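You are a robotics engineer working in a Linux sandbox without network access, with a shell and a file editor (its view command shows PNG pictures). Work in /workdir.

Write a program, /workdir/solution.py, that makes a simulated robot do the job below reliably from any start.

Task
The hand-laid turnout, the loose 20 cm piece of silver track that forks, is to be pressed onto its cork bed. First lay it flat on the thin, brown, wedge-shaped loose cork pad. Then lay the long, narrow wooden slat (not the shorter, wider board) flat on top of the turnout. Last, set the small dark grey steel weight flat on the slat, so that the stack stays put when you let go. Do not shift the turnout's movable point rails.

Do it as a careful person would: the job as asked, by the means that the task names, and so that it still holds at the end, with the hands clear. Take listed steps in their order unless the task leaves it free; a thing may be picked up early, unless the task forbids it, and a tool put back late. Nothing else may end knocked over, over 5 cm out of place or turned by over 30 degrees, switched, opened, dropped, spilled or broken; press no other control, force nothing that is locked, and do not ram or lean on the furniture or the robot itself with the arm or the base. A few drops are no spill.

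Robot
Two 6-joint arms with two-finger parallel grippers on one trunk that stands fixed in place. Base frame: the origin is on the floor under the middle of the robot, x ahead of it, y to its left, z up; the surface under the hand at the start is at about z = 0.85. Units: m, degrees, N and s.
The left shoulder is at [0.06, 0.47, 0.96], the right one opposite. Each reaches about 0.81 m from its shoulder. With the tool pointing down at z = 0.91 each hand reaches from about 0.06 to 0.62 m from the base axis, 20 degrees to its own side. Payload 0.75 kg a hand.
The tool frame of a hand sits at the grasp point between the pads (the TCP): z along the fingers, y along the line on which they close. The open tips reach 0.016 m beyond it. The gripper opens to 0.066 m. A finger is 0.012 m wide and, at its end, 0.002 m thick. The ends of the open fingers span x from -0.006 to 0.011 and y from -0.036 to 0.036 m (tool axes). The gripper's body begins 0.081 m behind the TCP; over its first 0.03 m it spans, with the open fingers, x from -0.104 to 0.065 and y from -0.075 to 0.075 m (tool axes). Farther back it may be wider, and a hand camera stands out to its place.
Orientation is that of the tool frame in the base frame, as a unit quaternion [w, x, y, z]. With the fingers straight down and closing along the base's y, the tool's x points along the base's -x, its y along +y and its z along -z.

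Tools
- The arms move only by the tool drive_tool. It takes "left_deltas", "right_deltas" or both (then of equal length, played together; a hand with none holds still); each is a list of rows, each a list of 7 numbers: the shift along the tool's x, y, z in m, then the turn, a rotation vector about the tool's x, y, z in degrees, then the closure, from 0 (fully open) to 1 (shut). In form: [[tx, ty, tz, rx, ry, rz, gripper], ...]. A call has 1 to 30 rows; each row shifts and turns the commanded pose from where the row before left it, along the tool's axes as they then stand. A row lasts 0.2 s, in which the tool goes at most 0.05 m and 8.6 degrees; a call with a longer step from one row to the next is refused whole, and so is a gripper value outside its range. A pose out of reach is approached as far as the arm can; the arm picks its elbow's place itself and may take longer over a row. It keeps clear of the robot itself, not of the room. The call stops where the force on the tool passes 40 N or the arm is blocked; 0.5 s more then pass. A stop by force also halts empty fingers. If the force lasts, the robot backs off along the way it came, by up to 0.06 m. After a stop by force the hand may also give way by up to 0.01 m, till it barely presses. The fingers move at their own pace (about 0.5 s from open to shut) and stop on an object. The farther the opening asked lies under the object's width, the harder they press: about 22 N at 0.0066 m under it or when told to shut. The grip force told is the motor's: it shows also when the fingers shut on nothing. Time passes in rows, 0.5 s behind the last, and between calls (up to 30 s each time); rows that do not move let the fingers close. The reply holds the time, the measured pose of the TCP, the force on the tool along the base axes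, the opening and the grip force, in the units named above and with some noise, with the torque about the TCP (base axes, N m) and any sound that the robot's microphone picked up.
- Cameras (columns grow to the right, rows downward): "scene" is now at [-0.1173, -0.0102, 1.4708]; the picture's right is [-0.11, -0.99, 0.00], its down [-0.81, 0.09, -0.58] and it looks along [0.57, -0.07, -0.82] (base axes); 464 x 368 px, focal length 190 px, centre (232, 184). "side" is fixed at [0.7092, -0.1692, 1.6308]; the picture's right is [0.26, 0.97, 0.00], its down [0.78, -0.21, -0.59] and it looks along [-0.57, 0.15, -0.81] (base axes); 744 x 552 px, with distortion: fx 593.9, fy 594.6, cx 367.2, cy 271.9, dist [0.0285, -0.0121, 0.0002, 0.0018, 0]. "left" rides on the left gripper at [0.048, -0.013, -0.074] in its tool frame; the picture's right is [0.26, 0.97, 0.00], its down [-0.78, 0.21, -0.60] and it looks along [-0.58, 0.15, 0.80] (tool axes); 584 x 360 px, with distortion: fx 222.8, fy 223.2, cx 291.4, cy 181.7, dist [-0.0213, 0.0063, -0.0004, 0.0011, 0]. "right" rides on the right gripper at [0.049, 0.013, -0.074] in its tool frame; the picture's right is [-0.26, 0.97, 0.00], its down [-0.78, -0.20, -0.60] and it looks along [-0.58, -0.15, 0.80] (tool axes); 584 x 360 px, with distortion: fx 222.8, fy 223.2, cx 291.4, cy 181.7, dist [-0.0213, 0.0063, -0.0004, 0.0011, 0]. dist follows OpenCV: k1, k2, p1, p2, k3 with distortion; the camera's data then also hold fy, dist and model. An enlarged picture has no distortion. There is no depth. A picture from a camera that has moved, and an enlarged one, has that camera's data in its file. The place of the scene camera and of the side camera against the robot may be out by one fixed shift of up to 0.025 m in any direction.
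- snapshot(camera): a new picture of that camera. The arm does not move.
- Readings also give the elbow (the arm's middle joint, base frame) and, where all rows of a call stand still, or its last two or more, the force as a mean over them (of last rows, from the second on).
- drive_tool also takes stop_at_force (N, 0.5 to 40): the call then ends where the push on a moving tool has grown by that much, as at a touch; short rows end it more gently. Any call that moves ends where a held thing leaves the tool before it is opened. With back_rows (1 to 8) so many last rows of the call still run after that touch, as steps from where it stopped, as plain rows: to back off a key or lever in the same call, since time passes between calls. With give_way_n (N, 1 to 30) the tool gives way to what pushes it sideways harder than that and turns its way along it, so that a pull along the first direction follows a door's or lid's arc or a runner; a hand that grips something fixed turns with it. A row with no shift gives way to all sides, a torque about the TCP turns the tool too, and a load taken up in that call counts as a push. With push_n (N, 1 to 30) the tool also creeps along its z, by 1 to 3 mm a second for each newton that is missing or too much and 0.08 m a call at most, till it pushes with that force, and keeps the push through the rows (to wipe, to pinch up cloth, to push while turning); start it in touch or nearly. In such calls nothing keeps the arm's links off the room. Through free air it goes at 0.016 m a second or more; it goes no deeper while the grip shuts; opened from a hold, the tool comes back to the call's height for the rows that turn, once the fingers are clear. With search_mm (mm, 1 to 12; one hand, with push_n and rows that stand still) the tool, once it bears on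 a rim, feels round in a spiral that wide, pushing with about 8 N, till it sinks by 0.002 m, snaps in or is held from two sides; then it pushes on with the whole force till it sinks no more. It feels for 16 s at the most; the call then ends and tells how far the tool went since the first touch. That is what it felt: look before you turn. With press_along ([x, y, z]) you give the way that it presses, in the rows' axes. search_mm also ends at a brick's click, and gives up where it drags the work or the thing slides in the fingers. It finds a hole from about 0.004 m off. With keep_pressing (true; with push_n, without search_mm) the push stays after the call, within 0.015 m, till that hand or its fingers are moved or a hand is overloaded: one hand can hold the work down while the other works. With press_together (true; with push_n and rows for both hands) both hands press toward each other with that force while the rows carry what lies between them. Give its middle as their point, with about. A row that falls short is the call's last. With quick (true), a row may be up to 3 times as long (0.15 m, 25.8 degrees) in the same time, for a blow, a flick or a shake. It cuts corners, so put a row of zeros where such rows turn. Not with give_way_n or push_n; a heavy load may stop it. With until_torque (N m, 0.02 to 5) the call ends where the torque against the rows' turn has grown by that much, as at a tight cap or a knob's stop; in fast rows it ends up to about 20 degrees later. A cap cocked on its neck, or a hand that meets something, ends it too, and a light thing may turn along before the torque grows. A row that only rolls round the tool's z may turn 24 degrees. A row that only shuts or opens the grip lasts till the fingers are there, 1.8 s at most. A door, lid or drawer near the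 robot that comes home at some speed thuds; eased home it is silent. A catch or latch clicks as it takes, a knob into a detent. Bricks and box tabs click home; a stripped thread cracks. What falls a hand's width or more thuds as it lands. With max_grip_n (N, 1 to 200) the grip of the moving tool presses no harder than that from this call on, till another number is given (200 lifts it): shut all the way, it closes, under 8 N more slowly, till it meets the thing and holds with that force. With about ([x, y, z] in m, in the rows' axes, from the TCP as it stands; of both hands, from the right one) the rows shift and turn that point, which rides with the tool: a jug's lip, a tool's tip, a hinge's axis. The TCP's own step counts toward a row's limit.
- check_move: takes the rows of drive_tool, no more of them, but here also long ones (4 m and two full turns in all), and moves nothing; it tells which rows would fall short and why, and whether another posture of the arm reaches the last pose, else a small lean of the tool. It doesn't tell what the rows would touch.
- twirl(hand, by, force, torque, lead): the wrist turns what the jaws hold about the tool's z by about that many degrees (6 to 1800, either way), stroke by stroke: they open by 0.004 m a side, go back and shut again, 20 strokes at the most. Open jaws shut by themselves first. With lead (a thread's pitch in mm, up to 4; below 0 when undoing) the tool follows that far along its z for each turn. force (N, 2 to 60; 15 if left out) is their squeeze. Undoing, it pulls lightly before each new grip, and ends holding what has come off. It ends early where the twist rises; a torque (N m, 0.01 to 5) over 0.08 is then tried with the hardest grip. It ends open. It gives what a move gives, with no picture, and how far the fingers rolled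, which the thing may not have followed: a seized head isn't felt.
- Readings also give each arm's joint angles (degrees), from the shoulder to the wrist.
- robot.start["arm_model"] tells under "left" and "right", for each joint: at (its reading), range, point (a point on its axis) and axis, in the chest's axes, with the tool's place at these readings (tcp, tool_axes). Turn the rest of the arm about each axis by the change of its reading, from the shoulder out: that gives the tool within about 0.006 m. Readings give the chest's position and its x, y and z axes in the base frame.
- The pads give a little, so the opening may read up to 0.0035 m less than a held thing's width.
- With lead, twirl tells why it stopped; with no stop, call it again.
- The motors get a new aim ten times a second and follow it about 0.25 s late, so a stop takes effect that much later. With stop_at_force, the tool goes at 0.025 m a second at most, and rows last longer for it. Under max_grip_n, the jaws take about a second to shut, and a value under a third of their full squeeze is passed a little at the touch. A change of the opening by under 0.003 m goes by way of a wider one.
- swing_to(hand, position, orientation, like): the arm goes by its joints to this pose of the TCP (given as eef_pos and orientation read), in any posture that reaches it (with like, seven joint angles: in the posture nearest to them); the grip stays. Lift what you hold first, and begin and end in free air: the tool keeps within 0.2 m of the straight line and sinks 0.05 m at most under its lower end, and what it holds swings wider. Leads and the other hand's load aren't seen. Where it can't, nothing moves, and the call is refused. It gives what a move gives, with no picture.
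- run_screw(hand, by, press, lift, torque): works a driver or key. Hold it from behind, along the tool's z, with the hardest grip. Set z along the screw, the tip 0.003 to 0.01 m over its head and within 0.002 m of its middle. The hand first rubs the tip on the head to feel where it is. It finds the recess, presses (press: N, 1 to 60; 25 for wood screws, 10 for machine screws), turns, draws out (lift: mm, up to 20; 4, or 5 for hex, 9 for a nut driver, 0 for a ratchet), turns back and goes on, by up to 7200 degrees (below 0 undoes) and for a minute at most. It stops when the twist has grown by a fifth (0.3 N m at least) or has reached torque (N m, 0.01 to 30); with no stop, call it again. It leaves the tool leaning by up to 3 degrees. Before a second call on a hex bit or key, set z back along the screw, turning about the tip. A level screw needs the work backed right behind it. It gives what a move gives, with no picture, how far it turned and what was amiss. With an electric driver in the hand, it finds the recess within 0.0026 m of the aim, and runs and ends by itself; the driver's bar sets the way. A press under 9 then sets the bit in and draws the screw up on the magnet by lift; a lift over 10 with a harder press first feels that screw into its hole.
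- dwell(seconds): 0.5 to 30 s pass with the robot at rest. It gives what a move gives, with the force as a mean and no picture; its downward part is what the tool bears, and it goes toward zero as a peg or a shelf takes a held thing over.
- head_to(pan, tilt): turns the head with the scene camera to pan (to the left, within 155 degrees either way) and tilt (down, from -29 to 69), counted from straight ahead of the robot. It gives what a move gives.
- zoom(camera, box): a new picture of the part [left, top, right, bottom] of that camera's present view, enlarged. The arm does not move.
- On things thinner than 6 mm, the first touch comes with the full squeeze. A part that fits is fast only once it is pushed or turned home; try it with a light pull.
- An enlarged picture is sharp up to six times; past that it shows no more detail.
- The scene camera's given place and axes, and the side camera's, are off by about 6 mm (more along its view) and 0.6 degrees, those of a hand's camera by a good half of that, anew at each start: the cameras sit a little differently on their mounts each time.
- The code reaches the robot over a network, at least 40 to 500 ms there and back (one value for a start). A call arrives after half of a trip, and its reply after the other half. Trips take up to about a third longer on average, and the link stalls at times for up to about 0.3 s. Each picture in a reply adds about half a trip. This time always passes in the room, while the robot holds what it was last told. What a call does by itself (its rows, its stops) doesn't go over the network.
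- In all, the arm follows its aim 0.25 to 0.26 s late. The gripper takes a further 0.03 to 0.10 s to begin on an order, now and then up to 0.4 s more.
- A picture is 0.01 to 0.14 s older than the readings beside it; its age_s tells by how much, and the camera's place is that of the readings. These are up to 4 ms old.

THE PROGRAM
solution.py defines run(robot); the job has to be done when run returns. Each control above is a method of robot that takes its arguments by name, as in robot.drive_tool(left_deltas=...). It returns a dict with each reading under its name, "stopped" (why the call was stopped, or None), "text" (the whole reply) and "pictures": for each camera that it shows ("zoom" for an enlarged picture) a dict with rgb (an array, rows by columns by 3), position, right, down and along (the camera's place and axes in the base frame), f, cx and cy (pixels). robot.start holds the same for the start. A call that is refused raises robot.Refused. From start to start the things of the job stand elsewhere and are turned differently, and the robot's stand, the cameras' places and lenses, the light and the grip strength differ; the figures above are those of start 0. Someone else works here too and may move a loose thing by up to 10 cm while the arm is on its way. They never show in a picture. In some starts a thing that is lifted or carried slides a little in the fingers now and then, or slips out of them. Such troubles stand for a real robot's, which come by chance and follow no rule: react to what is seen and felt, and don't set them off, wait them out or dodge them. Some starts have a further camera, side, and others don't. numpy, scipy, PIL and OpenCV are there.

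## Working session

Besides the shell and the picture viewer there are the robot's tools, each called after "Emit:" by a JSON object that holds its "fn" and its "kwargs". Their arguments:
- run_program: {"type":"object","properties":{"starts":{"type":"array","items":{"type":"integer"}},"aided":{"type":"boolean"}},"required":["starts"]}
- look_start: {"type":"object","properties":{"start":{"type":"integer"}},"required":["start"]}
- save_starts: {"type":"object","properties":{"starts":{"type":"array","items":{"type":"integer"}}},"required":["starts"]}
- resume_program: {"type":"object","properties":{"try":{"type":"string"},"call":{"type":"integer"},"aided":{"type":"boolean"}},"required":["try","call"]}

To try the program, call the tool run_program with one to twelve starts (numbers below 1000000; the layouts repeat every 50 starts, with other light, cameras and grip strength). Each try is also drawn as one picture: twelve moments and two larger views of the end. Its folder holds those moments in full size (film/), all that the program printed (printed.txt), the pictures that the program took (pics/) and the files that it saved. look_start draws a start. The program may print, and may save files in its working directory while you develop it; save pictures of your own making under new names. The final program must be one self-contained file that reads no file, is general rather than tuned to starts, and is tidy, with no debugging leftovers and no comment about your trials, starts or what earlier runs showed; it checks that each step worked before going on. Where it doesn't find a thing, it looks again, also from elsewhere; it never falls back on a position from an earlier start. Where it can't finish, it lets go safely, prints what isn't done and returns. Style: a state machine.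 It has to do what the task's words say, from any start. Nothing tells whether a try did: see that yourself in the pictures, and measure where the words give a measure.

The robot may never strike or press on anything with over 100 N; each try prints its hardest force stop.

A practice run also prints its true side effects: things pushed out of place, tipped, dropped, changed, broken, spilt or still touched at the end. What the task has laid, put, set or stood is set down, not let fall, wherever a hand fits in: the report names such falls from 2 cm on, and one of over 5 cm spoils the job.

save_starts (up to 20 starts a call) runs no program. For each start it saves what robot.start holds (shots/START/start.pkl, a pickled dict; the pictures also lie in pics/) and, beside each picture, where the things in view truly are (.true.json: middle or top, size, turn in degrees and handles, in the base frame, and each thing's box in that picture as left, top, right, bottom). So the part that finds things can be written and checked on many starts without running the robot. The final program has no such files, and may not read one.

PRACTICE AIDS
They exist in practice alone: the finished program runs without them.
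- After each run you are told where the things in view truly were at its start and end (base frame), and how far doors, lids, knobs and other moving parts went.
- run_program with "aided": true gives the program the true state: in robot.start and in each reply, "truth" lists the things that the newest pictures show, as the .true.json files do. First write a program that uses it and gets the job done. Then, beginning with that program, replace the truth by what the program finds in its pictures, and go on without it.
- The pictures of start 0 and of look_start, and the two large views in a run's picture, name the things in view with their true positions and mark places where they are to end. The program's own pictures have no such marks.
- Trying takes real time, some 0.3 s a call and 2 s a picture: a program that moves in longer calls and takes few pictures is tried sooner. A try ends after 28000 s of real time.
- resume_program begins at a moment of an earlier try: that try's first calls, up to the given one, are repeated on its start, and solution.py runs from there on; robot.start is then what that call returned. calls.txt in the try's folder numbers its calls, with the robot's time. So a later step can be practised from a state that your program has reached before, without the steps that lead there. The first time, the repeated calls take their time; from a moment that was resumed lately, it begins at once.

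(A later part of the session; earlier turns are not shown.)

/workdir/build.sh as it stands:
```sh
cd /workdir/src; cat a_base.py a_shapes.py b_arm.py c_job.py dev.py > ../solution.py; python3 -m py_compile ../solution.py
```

Emit:
{"fn": "run_program", "kwargs": {"starts": [30,31,32,33,34,35,36,37,38,39], "aided": false}}

```text
start 30: the program ran to its end; ended at 414 s after 226 calls; force stops 0; side effects: none; picture: runs/029_start30/film.png
truly, at the start (base frame, m): hand-laid turnout middle [0.409, 0.04, 0.851], turned -90.0 degrees; cork turnout pad middle [0.464, -0.109, 0.851], turned 96.0 degrees; wooden slat middle [0.532, 0.135, 0.852], turned 22.0 degrees; steel gluing weight middle [0.408, 0.226, 0.86], turned -71.0 degrees; throw bar middle [0.323, 0.052, 0.851], slid to 0.0 (shut 0.0, open 0.002); point blades middle [0.376, 0.048, 0.852], turned to 0.0 degrees (shut 0.0, open 1.0); sanding block middle [0.585, 0.375, 0.865], turned -86.0 degrees; basswood tie board middle [0.572, -0.28, 0.851], turned -90.0 degrees
truly, at the end (base frame, m): hand-laid turnout middle [0.473, -0.102, 0.854], turned 13.0 degrees; cork turnout pad middle [0.464, -0.109, 0.851], turned 96.0 degrees; wooden slat middle [0.467, -0.108, 0.858], turned -80.0 degrees; steel gluing weight middle [0.467, -0.108, 0.87], turned -80.0 degrees; tie stain jar lid middle [0.44, -0.51, 0.895], turned -90.0 degrees; art brush middle [0.44, -0.435, 0.855], turned -2.0 degrees; tie stain jar middle [0.44, -0.51, 0.874], turned -90.0 degrees; teaspoon middle [0.34, -0.55, 0.857], turned -85.0 degrees; paper cup middle [0.44, -0.64, 0.906], turned -90.0 degrees; point blades middle [0.472, -0.136, 0.855], turned to 0.0 degrees (shut 0.0, open 1.0); sanding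 block middle [0.585, 0.375, 0.865], turned -86.0 degrees; tumbler middle [0.54, -0.55, 0.896], turned -90.0 degrees; basswood tie board middle [0.572, -0.28, 0.851], turned -90.0 degrees
truly, parts that move: throw bar slides from 0 (shut) to 2 (open) mm: 0 at the start, 0 to 0 on the way, 0 at the end; point blades turns from 0 (shut) to 1 (open) degrees: 0 at the start, 0 to 0 on the way, 0 at the end; nippers handle turns from 0 (shut) to 56 (open) degrees: -0 at the start, -0 to -0 on the way, -0 at the end
approach: the turnout is not where it was
transport: right arm: stopped in row 11 (right hand): the held thing left the tool; the commanded pose is now the measured one
Done: turnout on the cork pad, slat on the turnout, weight on the slat.

start 31: the program ran to its end; ended at 306 s after 212 calls; force stops 0; side effects: none; picture: runs/029_start31/film.png
truly, at the start (base frame, m): hand-laid turnout middle [0.359, 0.04, 0.851], turned -90.0 degrees; cork turnout pad middle [0.46, -0.151, 0.851], turned -39.0 degrees; wooden slat middle [0.364, 0.158, 0.852], turned -176.0 degrees; steel gluing weight middle [0.348, 0.228, 0.86], turned -99.0 degrees; point blades middle [0.326, 0.048, 0.852], turned to 0.0 degrees (shut 0.0, open 1.0); throw bar middle [0.273, 0.051, 0.851], slid to 0.0 (shut 0.0, open 0.002); sanding block middle [0.535, 0.375, 0.865], turned -86.0 degrees; glue spreader middle [0.61, 0.18, 0.852], turned -90.0 degrees; scrap of sandpaper middle [0.62, 0.126, 0.852]; track cleaning block middle [0.615, 0.38, 0.859], turned -82.0 degrees; needle file middle [0.629, 0.011, 0.851], turned -55.0 degrees; basswood tie board middle [0.522, -0.28, 0.851], turned -90.0 degrees; nippers handle middle [0.724, 0.22, 0.857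], turned to -0.0 degrees (shut 0.0, open 56.0); spool of solder middle [0.598, 0.48, 0.866], turned -90.0 degrees; art brush middle [0.39, -0.435, 0.855], turned -2.0 degrees; yellow foam shim middle [0.721, 0.059, 0.851], turned -90.0 degrees
truly, at the end (base frame, m): hand-laid turnout middle [0.454, -0.161, 0.854], turned -122.0 degrees; cork turnout pad middle [0.46, -0.151, 0.851], turned -39.0 degrees; wooden slat middle [0.455, -0.155, 0.858], turned 146.0 degrees; steel gluing weight middle [0.456, -0.156, 0.87], turned 146.0 degrees; tie stain jar lid middle [0.39, -0.51, 0.895], turned -90.0 degrees; art brush middle [0.39, -0.435, 0.855], turned -2.0 degrees; tie stain jar middle [0.39, -0.51, 0.874], turned -90.0 degrees; teaspoon middle [0.29, -0.55, 0.857], turned -85.0 degrees; paper cup middle [0.39, -0.64, 0.906], turned -90.0 degrees; sanding block middle [0.535, 0.375, 0.865], turned -86.0 degrees; tumbler middle [0.49, -0.55, 0.896], turned -90.0 degrees; basswood tie board middle [0.522, -0.28, 0.851], turned -90.0 degrees; point blades middle [0.43, -0.137, 0.855], turned to 0.2 degrees (shut 0.0, open 1.0); throw bar middle [0.387, -0.107, 0.854], slid to 0.0002 (shut 0.0, open 0.002); sponge middle [0.59, -0.48, 0.866]; pencil middle [0.515, 0.6, 0.854], turned -87.0 degrees
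truly, parts that move: point blades turns from 0 (shut) to 1 (open) degrees: 0 at the start, 0 to 0.2 on the way, 0.2 at the end; throw bar slides from 0 (shut) to 2 (open) mm: 0 at the start, 0 to 0.2 on the way, 0.2 at the end; nippers handle turns from 0 (shut) to 56 (open) degrees: -0 at the start, -0 to -0 on the way, -0 at the end
approach: the weight is not where it was
Done: turnout on the cork pad, slat on the turnout, weight on the slat.

start 32: the program ran to its end; ended at 344 s after 215 calls; force stops 0; side effects: none; picture: runs/029_start32/film.png
truly, at the start (base frame, m): hand-laid turnout middle [0.359, -0.01, 0.851], turned -90.0 degrees; cork turnout pad middle [0.345, -0.182, 0.851], turned 106.0 degrees; wooden slat middle [0.391, 0.189, 0.852], turned 179.0 degrees; steel gluing weight middle [0.414, 0.102, 0.86], turned -12.0 degrees; point blades middle [0.326, -0.002, 0.852], turned to 0.0 degrees (shut 0.0, open 1.0); throw bar middle [0.273, 0.001, 0.851], slid to 0.0 (shut 0.0, open 0.002); basswood tie board middle [0.522, -0.33, 0.851], turned -90.0 degrees; sanding block middle [0.535, 0.325, 0.865], turned -86.0 degrees; glue spreader middle [0.61, 0.13, 0.852], turned -90.0 degrees; dried glue flake middle [0.626, -0.066, 0.85], turned -90.0 degrees; needle file middle [0.629, -0.039, 0.851], turned -55.0 degrees; scrap of sandpaper middle [0.62, 0.076, 0.852]; art brush middle [0.39, -0.485, 0.855], turned -2.0 degrees; track cleaning block middle [0.615, 0.33, 0.859], turned -82.0 degrees; tie stain jar lid middle [0.39, -0.56, 0.895], turned -90.0 degrees; spool of solder middle [0.598, 0.43, 0.866], turned -90.0 degrees
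truly, at the end (base frame, m): hand-laid turnout middle [0.355, -0.178, 0.854], turned 22.0 degrees; cork turnout pad middle [0.345, -0.182, 0.851], turned 106.0 degrees; wooden slat middle [0.349, -0.182, 0.858], turned 109.0 degrees; steel gluing weight middle [0.349, -0.182, 0.87], turned -71.0 degrees; throw bar middle [0.377, -0.262, 0.854], slid to 0.0 (shut 0.0, open 0.002); point blades middle [0.36, -0.212, 0.855], turned to 0.0 degrees (shut 0.0, open 1.0); tie stain jar lid middle [0.39, -0.56, 0.895], turned -90.0 degrees; art brush middle [0.39, -0.485, 0.855], turned -2.0 degrees; tie stain jar middle [0.39, -0.56, 0.874], turned -90.0 degrees; teaspoon middle [0.29, -0.6, 0.857], turned -85.0 degrees; basswood tie board middle [0.522, -0.33, 0.851], turned -90.0 degrees; sanding block middle [0.535, 0.325, 0.865], turned -86.0 degrees; tumbler middle [0.49, -0.6, 0.896], turned -90.0 degrees; paper cup middle [0.39, -0.69, 0.906], turned -90.0 degrees; pencil middle [0.515, 0.55, 0.854], turned -87.0 degrees; spool of solder middle [0.598, 0.43, 0.866], turned -90.0 degrees
truly, parts that move: point blades turns from 0 (shut) to 1 (open) degrees: 0 at the start, 0 to 0 on the way, 0 at the end; throw bar slides from 0 (shut) to 2 (open) mm: 0 at the start, 0 to 0 on the way, 0 at the end; nippers handle turns from 0 (shut) to 56 (open) degrees: -0 at the start, -0 to -0 on the way, -0 at the end
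approach: the turnout is not where it was
Done: turnout on the cork pad, slat on the turnout, weight on the slat.

start 33: the program ran to its end; ended at 251 s after 156 calls; force stops 0; side effects: none; picture: runs/029_start33/film.png
truly, at the start (base frame, m): hand-laid turnout middle [0.359, -0.01, 0.851], turned -90.0 degrees; cork turnout pad middle [0.405, -0.22, 0.851], turned -25.0 degrees; wooden slat middle [0.498, 0.169, 0.852], turned -73.0 degrees; steel gluing weight middle [0.255, 0.061, 0.86], turned -75.0 degrees; point blades middle [0.326, -0.002, 0.852], turned to 0.0 degrees (shut 0.0, open 1.0); throw bar middle [0.273, 0.002, 0.851], slid to 0.0 (shut 0.0, open 0.002); basswood tie board middle [0.522, -0.33, 0.851], turned -90.0 degrees; needle file middle [0.629, -0.038, 0.851], turned -55.0 degrees; scrap of sandpaper middle [0.62, 0.076, 0.852]; sanding block middle [0.535, 0.325, 0.865], turned -86.0 degrees; glue spreader middle [0.61, 0.13, 0.852], turned -90.0 degrees; art brush middle [0.39, -0.485, 0.855], turned -2.0 degrees; white styrene chip middle [0.712, -0.003, 0.851], turned -90.0 degrees; black plastic chip middle [0.727, -0.048, 0.851], turned -90.0 degrees; yellow foam shim middle [0.721, 0.009, 0.851], turned -90.0 degrees; bent tie offcut middle [0.739, -0.028, 0.851], turned -90.0 degrees
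truly, at the end (base frame, m): hand-laid turnout middle [0.403, -0.23, 0.854], turned -107.0 degrees; cork turnout pad middle [0.406, -0.219, 0.851], turned -25.0 degrees; wooden slat middle [0.402, -0.222, 0.858], turned 160.0 degrees; steel gluing weight middle [0.406, -0.222, 0.87], turned 158.0 degrees; tie stain jar lid middle [0.39, -0.56, 0.895], turned -90.0 degrees; art brush middle [0.39, -0.485, 0.855], turned -2.0 degrees; throw bar middle [0.324, -0.193, 0.854], slid to 0.0001 (shut 0.0, open 0.002); point blades middle [0.373, -0.212, 0.855], turned to 0.1 degrees (shut 0.0, open 1.0); tie stain jar middle [0.39, -0.56, 0.874], turned -90.0 degrees; teaspoon middle [0.29, -0.6, 0.857], turned -85.0 degrees; basswood tie board middle [0.522, -0.33, 0.851], turned -90.0 degrees; sanding block middle [0.535, 0.325, 0.865], turned -86.0 degrees; tumbler middle [0.49, -0.6, 0.896], turned -90.0 degrees; paper cup middle [0.39, -0.69, 0.906], turned -90.0 degrees; pencil middle [0.515, 0.55, 0.854], turned -87.0 degrees; spool of solder middle [0.598, 0.43, 0.866], turned -90.0 degrees
truly, parts that move: point blades turns from 0 (shut) to 1 (open) degrees: 0 at the start, 0 to 0.1 on the way, 0.1 at the end; throw bar slides from 0 (shut) to 2 (open) mm: 0 at the start, 0 to 0.1 on the way, 0.1 at the end; nippers handle turns from 0 (shut) to 56 (open) degrees: -0 at the start, -0 to -0 on the way, -0 at the end
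approach: the weight is not where it was
Done: turnout on the cork pad, slat on the turnout, weight on the slat.

start 34: the program ran to its end; ended at 391 s after 295 calls; force stops 0; side effects: none; picture: runs/029_start34/film.png
truly, at the start (base frame, m): hand-laid turnout middle [0.359, -0.01, 0.851], turned -90.0 degrees; cork turnout pad middle [0.437, -0.171, 0.851], turned -148.0 degrees; wooden slat middle [0.408, 0.171, 0.852], turned 87.0 degrees; steel gluing weight middle [0.342, 0.202, 0.86], turned 166.0 degrees; point blades middle [0.326, -0.002, 0.852], turned to 0.0 degrees (shut 0.0, open 1.0); sanding block middle [0.535, 0.325, 0.865], turned -86.0 degrees; tie stub middle [0.585, 0.124, 0.851], turned -40.0 degrees; glue spreader middle [0.61, 0.13, 0.852], turned -90.0 degrees; basswood tie board middle [0.522, -0.33, 0.851], turned -90.0 degrees; scrap of sandpaper middle [0.62, 0.076, 0.852]; track cleaning block middle [0.615, 0.33, 0.859], turned -82.0 degrees; dried glue flake middle [0.626, -0.066, 0.85], turned -90.0 degrees; needle file middle [0.629, -0.038, 0.851], turned -55.0 degrees; spool of solder middle [0.598, 0.43, 0.866], turned -90.0 degrees; art brush middle [0.39, -0.485, 0.855], turned -2.0 degrees; nippers handle middle [0.724, 0.17, 0.857], turned to -0.0 degrees (shut 0.0, open 56.0)
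truly, at the end (base frame, m): hand-laid turnout middle [0.429, -0.165, 0.854], turned 128.0 degrees; cork turnout pad middle [0.437, -0.171, 0.851], turned -148.0 degrees; wooden slat middle [0.433, -0.17, 0.858], turned 35.0 degrees; steel gluing weight middle [0.433, -0.169, 0.87], turned 35.0 degrees; tie stain jar lid middle [0.39, -0.56, 0.895], turned -90.0 degrees; art brush middle [0.39, -0.485, 0.855], turned -2.0 degrees; tie stain jar middle [0.39, -0.56, 0.874], turned -90.0 degrees; teaspoon middle [0.29, -0.6, 0.857], turned -85.0 degrees; basswood tie board middle [0.522, -0.33, 0.851], turned -90.0 degrees; sanding block middle [0.535, 0.325, 0.865], turned -86.0 degrees; point blades middle [0.461, -0.151, 0.855], turned to 0.3 degrees (shut 0.0, open 1.0); tumbler middle [0.49, -0.6, 0.896], turned -90.0 degrees; paper cup middle [0.39, -0.69, 0.906], turned -90.0 degrees; pencil middle [0.515, 0.55, 0.854], turned -87.0 degrees; offcut of ties middle [0.565, 0.51, 0.851], turned -75.0 degrees; spool of solder middle [0.598, 0.43, 0.866], turned -90.0 degrees
truly, parts that move: point blades turns from 0 (shut) to 1 (open) degrees: 0 at the start, 0 to 0.3 on the way, 0.3 at the end; nippers handle turns from 0 (shut) to 56 (open) degrees: -0 at the start, -0 to -0 on the way, -0 at the end; throw bar slides from 0 (shut) to 2 (open) mm: 0 at the start, 0 to 0.4 on the way, 0.4 at the end
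approach: the turnout is not where it was
transport: right arm: stopped in row 12 (right hand): the held thing left the tool; the commanded pose is now the measured one
transport: right arm: stopped in row 8 (right hand): the held thing left the tool; the commanded pose is now the measured one
transport: right arm: stopped in row 10 (right hand): the held thing left the tool; the commanded pose is now the measured one
Done: turnout on the cork pad, slat on the turnout, weight on the slat.

start 35: the program ran to its end; ended at 261 s after 194 calls; force stops 0; side effects: none; picture: runs/029_start35/film.png
truly, at the start (base frame, m): hand-laid turnout middle [0.359, -0.01, 0.851], turned -90.0 degrees; cork turnout pad middle [0.432, -0.163, 0.851], turned 133.0 degrees; wooden slat middle [0.407, 0.208, 0.852], turned 113.0 degrees; steel gluing weight middle [0.318, 0.131, 0.86], turned 115.0 degrees; point blades middle [0.326, -0.002, 0.852], turned to 0.0 degrees (shut 0.0, open 1.0); throw bar middle [0.273, 0.002, 0.851], slid to 0.0 (shut 0.0, open 0.002); dried glue flake middle [0.626, -0.066, 0.85], turned -90.0 degrees; needle file middle [0.629, -0.038, 0.851], turned -55.0 degrees; basswood tie board middle [0.522, -0.33, 0.851], turned -90.0 degrees; sanding block middle [0.535, 0.325, 0.865], turned -86.0 degrees; scrap of sandpaper middle [0.62, 0.076, 0.852]; glue spreader middle [0.61, 0.13, 0.852], turned -90.0 degrees; track cleaning block middle [0.615, 0.33, 0.859], turned -82.0 degrees; white styrene chip middle [0.712, -0.003, 0.851], turned -90.0 degrees; black plastic chip middle [0.727, -0.048, 0.851], turned -90.0 degrees; yellow foam shim middle [0.721, 0.009, 0.851], turned -90.0 degrees
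truly, at the end (base frame, m): hand-laid turnout middle [0.438, -0.154, 0.854], turned 50.0 degrees; cork turnout pad middle [0.433, -0.162, 0.851], turned 133.0 degrees; wooden slat middle [0.433, -0.163, 0.858], turned -43.0 degrees; steel gluing weight middle [0.434, -0.161, 0.87], turned 137.0 degrees; tie stain jar lid middle [0.39, -0.56, 0.895], turned -90.0 degrees; art brush middle [0.39, -0.485, 0.855], turned -2.0 degrees; tie stain jar middle [0.39, -0.56, 0.874], turned -90.0 degrees; teaspoon middle [0.29, -0.6, 0.857], turned -85.0 degrees; sanding block middle [0.535, 0.325, 0.865], turned -86.0 degrees; basswood tie board middle [0.522, -0.33, 0.851], turned -90.0 degrees; point blades middle [0.458, -0.182, 0.855], turned to 0.0 degrees (shut 0.0, open 1.0); throw bar middle [0.496, -0.218, 0.854], slid to 0.0 (shut 0.0, open 0.002); tumbler middle [0.49, -0.6, 0.896], turned -90.0 degrees; pencil middle [0.515, 0.55, 0.854], turned -87.0 degrees; paper cup middle [0.39, -0.69, 0.906], turned -90.0 degrees; spool of solder middle [0.598, 0.43, 0.866], turned -90.0 degrees
truly, parts that move: point blades turns from 0 (shut) to 1 (open) degrees: 0 at the start, 0 to 0 on the way, 0 at the end; throw bar slides from 0 (shut) to 2 (open) mm: 0 at the start, 0 to 0 on the way, 0 at the end; nippers handle turns from 0 (shut) to 56 (open) degrees: -0 at the start, -0 to -0 on the way, -0 at the end
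transport: left arm: stopped in row 10 (left hand): the held thing left the tool; the commanded pose is now the measured one
Done: turnout on the cork pad, slat on the turnout, weight on the slat.

start 36: the program ran to its end; ended at 185 s after 127 calls; force stops 0; side effects: none; picture: runs/029_start36/film.png
truly, at the start (base frame, m): hand-laid turnout middle [0.359, -0.01, 0.851], turned -90.0 degrees; cork turnout pad middle [0.36, -0.113, 0.851], turned -48.0 degrees; wooden slat middle [0.375, 0.155, 0.852], turned -85.0 degrees; steel gluing weight middle [0.304, 0.081, 0.86], turned 74.0 degrees; point blades middle [0.326, -0.002, 0.852], turned to 0.0 degrees (shut 0.0, open 1.0); throw bar middle [0.273, 0.001, 0.851], slid to 0.0 (shut 0.0, open 0.002); sanding block middle [0.535, 0.325, 0.865], turned -86.0 degrees; tie stub middle [0.585, 0.124, 0.851], turned -40.0 degrees; basswood tie board middle [0.522, -0.33, 0.851], turned -90.0 degrees; needle file middle [0.629, -0.039, 0.851], turned -55.0 degrees; glue spreader middle [0.61, 0.13, 0.852], turned -90.0 degrees; scrap of sandpaper middle [0.62, 0.076, 0.852]; track cleaning block middle [0.615, 0.33, 0.859], turned -82.0 degrees; art brush middle [0.39, -0.485, 0.855], turned -2.0 degrees; spool of solder middle [0.598, 0.43, 0.866], turned -90.0 degrees; yellow foam shim middle [0.721, 0.009, 0.851], turned -90.0 degrees
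truly, at the end (base frame, m): hand-laid turnout middle [0.352, -0.124, 0.854], turned -130.0 degrees; cork turnout pad middle [0.359, -0.115, 0.851], turned -47.0 degrees; wooden slat middle [0.354, -0.116, 0.858], turned -43.0 degrees; steel gluing weight middle [0.353, -0.116, 0.87], turned 137.0 degrees; tie stain jar lid middle [0.39, -0.56, 0.895], turned -90.0 degrees; art brush middle [0.39, -0.485, 0.855], turned -2.0 degrees; tie stain jar middle [0.39, -0.56, 0.874], turned -90.0 degrees; teaspoon middle [0.29, -0.6, 0.857], turned -85.0 degrees; basswood tie board middle [0.522, -0.33, 0.851], turned -90.0 degrees; sanding block middle [0.535, 0.325, 0.865], turned -86.0 degrees; point blades middle [0.331, -0.096, 0.855], turned to 0.0 degrees (shut 0.0, open 1.0); tumbler middle [0.49, -0.6, 0.896], turned -90.0 degrees; throw bar middle [0.293, -0.06, 0.854], slid to 0.0 (shut 0.0, open 0.002); paper cup middle [0.39, -0.69, 0.906], turned -90.0 degrees; pencil middle [0.515, 0.55, 0.854], turned -87.0 degrees; spool of solder middle [0.598, 0.43, 0.866], turned -90.0 degrees
truly, parts that move: point blades turns from 0 (shut) to 1 (open) degrees: 0 at the start, 0 to 0 on the way, 0 at the end; throw bar slides from 0 (shut) to 2 (open) mm: 0 at the start, 0 to 0 on the way, 0 at the end; nippers handle turns from 0 (shut) to 56 (open) degrees: -0 at the start, -0 to -0 on the way, -0 at the end
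Done: turnout on the cork pad, slat on the turnout, weight on the slat.

start 37: the program ran to its end; ended at 331 s after 216 calls; force stops 0; side effects: none; picture: runs/029_start37/film.png
truly, at the start (base frame, m): hand-laid turnout middle [0.359, 0.04, 0.851], turned -90.0 degrees; cork turnout pad middle [0.371, -0.082, 0.851], turned 8.0 degrees; wooden slat middle [0.418, 0.232, 0.852], turned -145.0 degrees; steel gluing weight middle [0.486, 0.11, 0.86], turned 81.0 degrees; point blades middle [0.326, 0.048, 0.852], turned to 0.0 degrees (shut 0.0, open 1.0); throw bar middle [0.273, 0.052, 0.851], slid to 0.0 (shut 0.0, open 0.002); basswood tie board middle [0.522, -0.28, 0.851], turned -90.0 degrees; sanding block middle [0.535, 0.375, 0.865], turned -86.0 degrees; tie stub middle [0.585, 0.174, 0.851], turned -40.0 degrees; needle file middle [0.629, 0.012, 0.851], turned -55.0 degrees; glue spreader middle [0.61, 0.18, 0.852], turned -90.0 degrees; scrap of sandpaper middle [0.62, 0.126, 0.852]; track cleaning block middle [0.615, 0.38, 0.859], turned -82.0 degrees; art brush middle [0.39, -0.435, 0.855], turned -2.0 degrees; spool of solder middle [0.598, 0.48, 0.866], turned -90.0 degrees; yellow foam shim middle [0.721, 0.059, 0.851], turned -90.0 degrees
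truly, at the end (base frame, m): hand-laid turnout middle [0.378, -0.091, 0.854], turned -75.0 degrees; cork turnout pad middle [0.371, -0.082, 0.851], turned 8.0 degrees; wooden slat middle [0.368, -0.085, 0.858], turned -168.0 degrees; steel gluing weight middle [0.371, -0.085, 0.87], turned 12.0 degrees; tie stain jar lid middle [0.39, -0.51, 0.895], turned -90.0 degrees; art brush middle [0.39, -0.435, 0.855], turned -2.0 degrees; tie stain jar middle [0.39, -0.51, 0.874], turned -90.0 degrees; teaspoon middle [0.29, -0.55, 0.857], turned -85.0 degrees; paper cup middle [0.39, -0.64, 0.906], turned -90.0 degrees; tumbler middle [0.49, -0.55, 0.896], turned -90.0 degrees; sanding block middle [0.535, 0.375, 0.865], turned -86.0 degrees; throw bar middle [0.292, -0.102, 0.854], slid to 0.0 (shut 0.0, open 0.002); basswood tie board middle [0.522, -0.28, 0.851], turned -90.0 degrees; point blades middle [0.343, -0.092, 0.855], turned to 0.0 degrees (shut 0.0, open 1.0); sponge middle [0.59, -0.48, 0.866]; pencil middle [0.515, 0.6, 0.854], turned -87.0 degrees
truly, parts that move: point blades turns from 0 (shut) to 1 (open) degrees: 0 at the start, 0 to 0 on the way, 0 at the end; throw bar slides from 0 (shut) to 2 (open) mm: 0 at the start, 0 to 0 on the way, 0 at the end; nippers handle turns from 0 (shut) to 56 (open) degrees: -0 at the start, -0 to -0 on the way, -0 at the end
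transport: right arm: stopped in row 6 (right hand): the held thing left the tool; the commanded pose is now the measured one
Done: turnout on the cork pad, slat on the turnout, weight on the slat.

start 38: the program ran to its end; ended at 323 s after 198 calls; force stops 0; side effects: none; picture: runs/029_start38/film.png
truly, at the start (base frame, m): hand-laid turnout middle [0.359, -0.06, 0.851], turned -90.0 degrees; cork turnout pad middle [0.318, -0.218, 0.851], turned 41.0 degrees; wooden slat middle [0.466, 0.112, 0.852], turned -4.0 degrees; steel gluing weight middle [0.354, 0.002, 0.86], turned 6.0 degrees; point blades middle [0.326, -0.052, 0.852], turned to 0.0 degrees (shut 0.0, open 1.0); throw bar middle [0.273, -0.048, 0.851], slid to 0.0 (shut 0.0, open 0.002); tie stub middle [0.585, 0.074, 0.851], turned -40.0 degrees; sanding block middle [0.535, 0.275, 0.865], turned -86.0 degrees; glue spreader middle [0.61, 0.08, 0.852], turned -90.0 degrees; scrap of sandpaper middle [0.62, 0.026, 0.852]; needle file middle [0.629, -0.088, 0.851], turned -55.0 degrees; basswood tie board middle [0.522, -0.38, 0.851], turned -90.0 degrees; track cleaning block middle [0.615, 0.28, 0.859], turned -82.0 degrees; nippers handle middle [0.724, 0.12, 0.857], turned to -0.0 degrees (shut 0.0, open 56.0); white styrene chip middle [0.712, -0.053, 0.851], turned -90.0 degrees; yellow foam shim middle [0.721, -0.041, 0.851], turned -90.0 degrees
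truly, at the end (base frame, m): hand-laid turnout middle [0.33, -0.22, 0.854], turned -43.0 degrees; cork turnout pad middle [0.318, -0.218, 0.851], turned 41.0 degrees; wooden slat middle [0.323, -0.216, 0.858], turned -136.0 degrees; steel gluing weight middle [0.323, -0.217, 0.87], turned 44.0 degrees; throw bar middle [0.264, -0.276, 0.854], slid to 0.0 (shut 0.0, open 0.002); point blades middle [0.302, -0.239, 0.855], turned to 0.0 degrees (shut 0.0, open 1.0); art brush middle [0.39, -0.535, 0.855], turned -2.0 degrees; tie stain jar lid middle [0.39, -0.61, 0.895], turned -90.0 degrees; tie stain jar middle [0.39, -0.61, 0.874], turned -90.0 degrees; basswood tie board middle [0.522, -0.38, 0.851], turned -90.0 degrees; sanding block middle [0.535, 0.275, 0.865], turned -86.0 degrees; pencil middle [0.515, 0.5, 0.854], turned -87.0 degrees; teaspoon middle [0.29, -0.65, 0.857], turned -85.0 degrees; spool of solder middle [0.598, 0.38, 0.866], turned -90.0 degrees; tumbler middle [0.49, -0.65, 0.896], turned -90.0 degrees; paper cup middle [0.39, -0.74, 0.906], turned -90.0 degrees
truly, parts that move: point blades turns from 0 (shut) to 1 (open) degrees: 0 at the start, 0 to 0 on the way, 0 at the end; throw bar slides from 0 (shut) to 2 (open) mm: 0 at the start, 0 to 0 on the way, 0 at the end; nippers handle turns from 0 (shut) to 56 (open) degrees: -0 at the start, -0 to -0 on the way, -0 at the end
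transport: right arm: stopped in row 13 (right hand): the held thing left the tool; the commanded pose is now the measured one
transport: right arm: stopped in row 7 (right hand): the held thing left the tool; the commanded pose is now the measured one
transport: left arm: stopped in row 2 (left hand): the held thing left the tool; the commanded pose is now the measured one
grasp: right arm: stopped in row 6 (right hand): the held thing left the tool; the commanded pose is now the measured one
Done: turnout on the cork pad, slat on the turnout, weight on the slat.

start 39: the program ran to its end; ended at 221 s after 130 calls; force stops 0; side effects: none; picture: runs/029_start39/film.png
truly, at the start (base frame, m): hand-laid turnout middle [0.409, -0.06, 0.851], turned -90.0 degrees; cork turnout pad middle [0.452, -0.28, 0.851], turned -57.0 degrees; wooden slat middle [0.479, 0.061, 0.852], turned -2.0 degrees; steel gluing weight middle [0.343, 0.039, 0.86], turned 87.0 degrees; throw bar middle [0.323, -0.048, 0.851], slid to 0.0 (shut 0.0, open 0.002); point blades middle [0.376, -0.052, 0.852], turned to 0.0 degrees (shut 0.0, open 1.0); basswood tie board middle [0.572, -0.38, 0.851], turned -90.0 degrees; sanding block middle [0.585, 0.275, 0.865], turned -86.0 degrees; glue spreader middle [0.66, 0.08, 0.852], turned -90.0 degrees; art brush middle [0.44, -0.535, 0.855], turned -2.0 degrees; scrap of sandpaper middle [0.67, 0.026, 0.852]; dried glue flake middle [0.676, -0.116, 0.85], turned -90.0 degrees; needle file middle [0.679, -0.088, 0.851], turned -55.0 degrees; tie stain jar lid middle [0.44, -0.61, 0.895], turned -90.0 degrees; track cleaning block middle [0.665, 0.28, 0.859], turned -82.0 degrees; tie stain jar middle [0.44, -0.61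, 0.874], turned -90.0 degrees
truly, at the end (base frame, m): hand-laid turnout middle [0.445, -0.289, 0.854], turned -140.0 degrees; cork turnout pad middle [0.452, -0.28, 0.851], turned -57.0 degrees; wooden slat middle [0.449, -0.282, 0.858], turned -53.0 degrees; steel gluing weight middle [0.449, -0.283, 0.87], turned -53.0 degrees; point blades middle [0.43, -0.258, 0.855], turned to 0.1 degrees (shut 0.0, open 1.0); throw bar middle [0.399, -0.216, 0.854], slid to 0.0001 (shut 0.0, open 0.002); art brush middle [0.44, -0.535, 0.855], turned -2.0 degrees; tie stain jar lid middle [0.44, -0.61, 0.895], turned -90.0 degrees; tie stain jar middle [0.44, -0.61, 0.874], turned -90.0 degrees; teaspoon middle [0.34, -0.65, 0.857], turned -85.0 degrees; basswood tie board middle [0.572, -0.38, 0.851], turned -90.0 degrees; sanding block middle [0.585, 0.275, 0.865], turned -86.0 degrees; pencil middle [0.565, 0.5, 0.854], turned -87.0 degrees
truly, parts that move: throw bar slides from 0 (shut) to 2 (open) mm: 0 at the start, 0 to 0.1 on the way, 0.1 at the end; point blades turns from 0 (shut) to 1 (open) degrees: 0 at the start, 0 to 0.1 on the way, 0.1 at the end; nippers handle turns from 0 (shut) to 56 (open) degrees: -0 at the start, -0 to -0 on the way, -0 at the end
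Done: turnout on the cork pad, slat on the turnout, weight on the slat.
```

View /workdir/runs/029_start31/film.png

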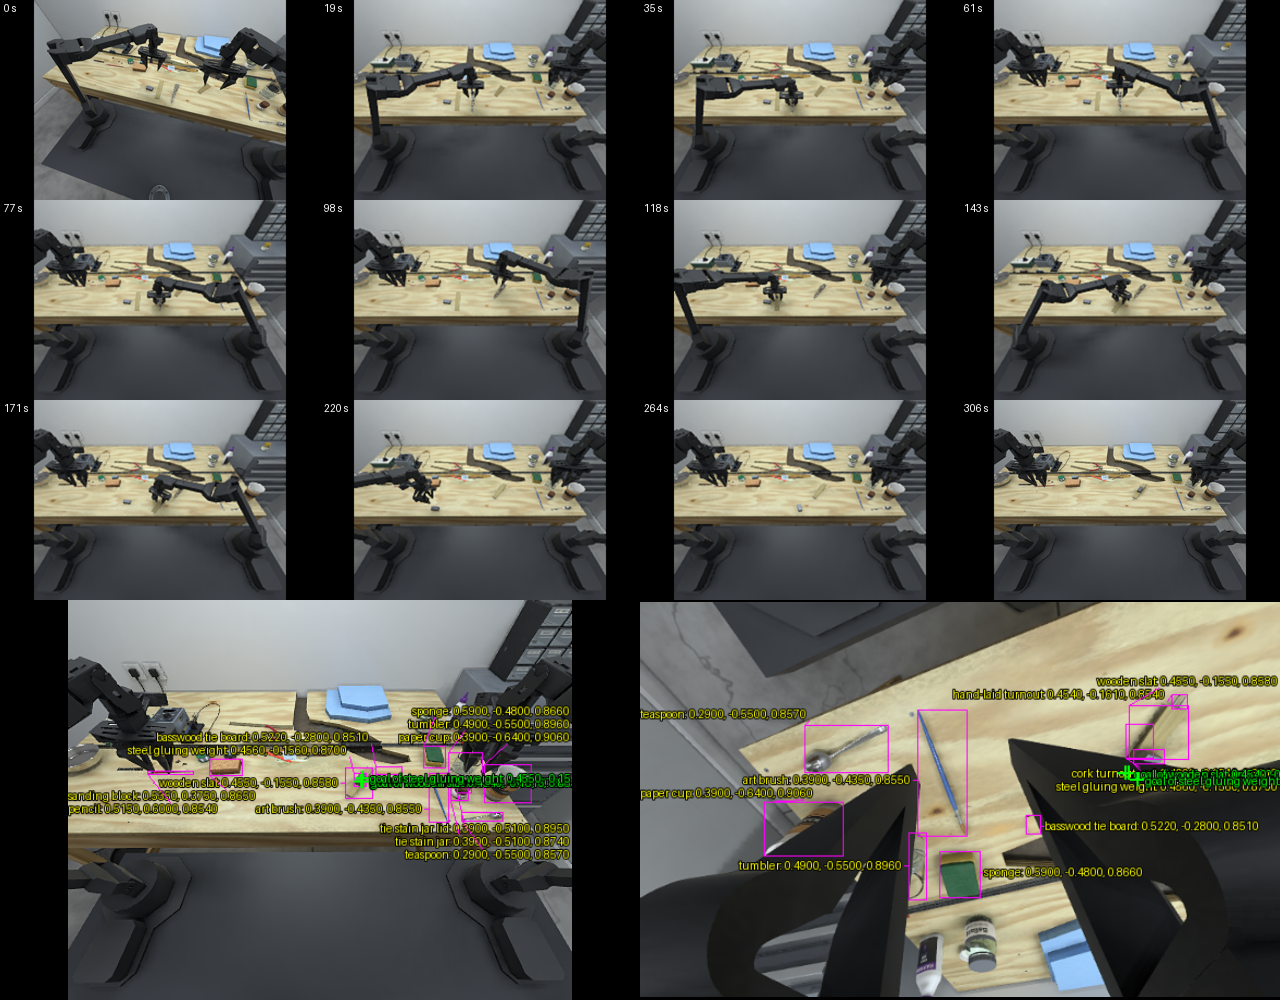

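```bash
cd /workdir; cat t73.py; echo ------; cat t72.py; echo -----; cat sm.py; echo ----; cat rd.py; sh build.sh; ls runs/029_start31
```

```text
# one line per carry: plan, what else moved, trouble
import sys,re,glob,numpy as np
from rd import rd
NM={'hand-laid turnout':'T','cork turnout pad':'P','wooden slat':'S','steel gluing weight':'W'}
def one(d,show_all=False):
    tr=[l.split() for l in open(d+'/trace.txt')]
    st=[];cur={}
    for n,k,o in rd(d):
        for t in o.get('truth') or []:
            if t['name'] in NM: cur[NM[t['name']]]=np.array([*(1e3*np.array(t['centre'])),t.get('yaw',0),t.get('tilt',0)])
            if t['name']=='point blades' and t.get('now') is not None: cur['b']=t['now']
        st.append(dict(cur))
    P=[i for i,w in enumerate(tr) if len(w)>2 and w[2]=='PLAN']+[len(tr)]
    print('==',d[5:]); odd=False
    for a,b in zip(P,P[1:]):
        w=tr[a]; c0=int(w[0]); c1=int(tr[b][0]) if b<len(tr) else len(st)-1; me=w[3][0].upper()
        s='%d %s %s %s p%s %s c%s'%(c0,me,w[4][0],w[6],w[10],w[11],w[w.index('cost')+1])
        flag=False
        for x in tr[a:b]:
            if 'footing' in x: s+=' lv'+''.join(re.findall(r'\[(.*?)\]',' '.join(x))[-1].replace('.','').split())
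            if 'INJECT' in x: s+=' >>'+' '.join(x[3:])
            if 'TROUBLE' in x: s+=' !'+' '.join(x[3:]).replace('the held thing left the tool; the commanded pose is now the measured one','slip')[-42:]; flag=True
            if 'slid' in x: s+=' '+' '.join(x[2:])
        for k in 'PTSW':
            dv=st[c1][k]-st[c0][k]; m=np.hypot(*dv[:2]); r=(dv[3]+90)%180-90
            if (k!=me or w[11]=='slide') and (m>1.6 or abs(r)>1.5): s+=' %s moved %.0f/%.0f'%(k,m,r); flag=True
        tl=[abs((x[me][4]+45)%90-45) for x in st[c0:c1+1]]
        if max(tl)>6: s+=' tilt%d'%max(tl)
        bl=[x.get('b',0) for x in st[c0:c1+1]]
        if max(bl)-min(bl)>0.05: s+=' BLADES %.1f..%.1f..%.1f @%d'%(bl[0],max(bl),bl[-1],c0+next(i for i,v in enumerate(bl) if abs(v-bl[0])>0.05)); flag=True
        if flag or odd or show_all or '>>' in s: print('  ',s)
        odd='>>' in s or (flag and '!' in s) or w[11]=='slide'
for d in sorted(glob.glob('runs/'+sys.argv[1]+'*')): one(d,len(sys.argv)>2)
------
# plans, troubles and truth changes in one list
import sys,re,numpy as np
from rd import rd
d='runs/'+sys.argv[1]; a,b=(int(sys.argv[2]),int(sys.argv[3])) if len(sys.argv)>3 else (0,9999)
ev=[(int(l.split()[0]),1,' '.join(l.split()[2:])[:150]) for l in open(d+'/trace.txt') if re.search('PLAN|TROUBLE|INJECT|sticks out [1-9]|footing',l)]
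last={}
NM={'hand-laid turnout':'T','cork turnout pad':'P','wooden slat':'S','steel gluing weight':'W'}
for i,(n,k,o) in enumerate(rd(d)):
    s=''
    for t in o.get('truth') or []:
        if t['name'] in NM:
            v=np.array([*(1e3*np.array(t['centre'])),t.get('yaw',0),t.get('tilt',0)]); key=NM[t['name']]
            if key not in last or np.abs(v-last[key]).max()>2.5: s+=' %s(%.0f %.0f %.0f y%.0f t%.0f)'%(key,*v); last[key]=v
        if t['name']=='point blades' and t.get('now') is not None and abs(t['now']-last.get('b',0))>0.09: s+=' BLADES %.1f'%t['now']; last['b']=t['now']
    if s: ev.append((i,0,'     '+s))
for e in sorted(ev):
    if a<=e[0]<=b: print(e[0],e[2])
-----
# one-line summary per try of a run
import sys,glob,pickle,re,numpy as np
N={'hand-laid turnout':'T','cork turnout pad':'P','wooden slat':'S','steel gluing weight':'W'}
for d in sorted(glob.glob(f'runs/{sys.argv[1]}_start*'),key=lambda d:int(d.split('start')[1])):
    try: L=__import__('rd').rd(d)
    except Exception as e: print(d,'no log'); continue
    cur={}; first={}; bl=[]
    for n,k,o in L:
        for t in o.get('truth') or []:
            cur[t['name']]=t; first.setdefault(t['name'],t)
            if t['name']=='point blades': bl.append(t['now'])
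    tr=open(d+'/trace.txt').read(); out=d[5:]+' calls %d carries %d'%(len(L),tr.count('PLAN'))
    if cur:
        g={v:cur[k] for k,v in N.items()}
        def fr(k):
            yaw=g[k]['yaw']+{'T':86.85,'P':3.8}.get(k,0); h=np.exp(1j*np.radians(yaw)); return complex(*g[k]['centre'][:2])-h*{'T':(0.08-7.24j)/1e3,'P':3.81j/1e3}.get(k,0),h
        for a,b in ('PT','TS','SW'):
            (p,h),(q,h2)=fr(a),fr(b); e=(q-p)/h*1e3; ang=np.angle(h2/h,deg=True); ang=ang if b=='T' else (ang+90)%180-90
            out+=' %s(%.0f %.1f %.0f z%.0f)'%(b,e.real,e.imag,ang,g[b]['centre'][2]*1e3)
        out+=' padmove %.0f blades %s/%s'%(1e3*np.linalg.norm(np.subtract(g['P']['centre'],first['cork turnout pad']['centre'])),bl[-1] if bl else None,max(map(abs,bl)) if bl else None)
    print(out,'|','; '.join(m[0]+' '+m[1][:60] for m in re.findall(r'(\d+)\s+[\d.]+ TROUBLE (.*)',tr)),'| regfail',tr.count('failed True'),'EXC' if 'Traceback' in tr else '')
----
import pickle,os
def rd(d,name='log'):
    if os.path.exists(f'{d}/{name}.pkl'): return pickle.load(open(f'{d}/{name}.pkl','rb'))
    out=[]
    with open(f'{d}/{name}.seq','rb') as f:
        while True:
            try: out.append(pickle.load(f))
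            except Exception: return out
calls.txt
film
film.png
pics
printed.txt
solution.py
```

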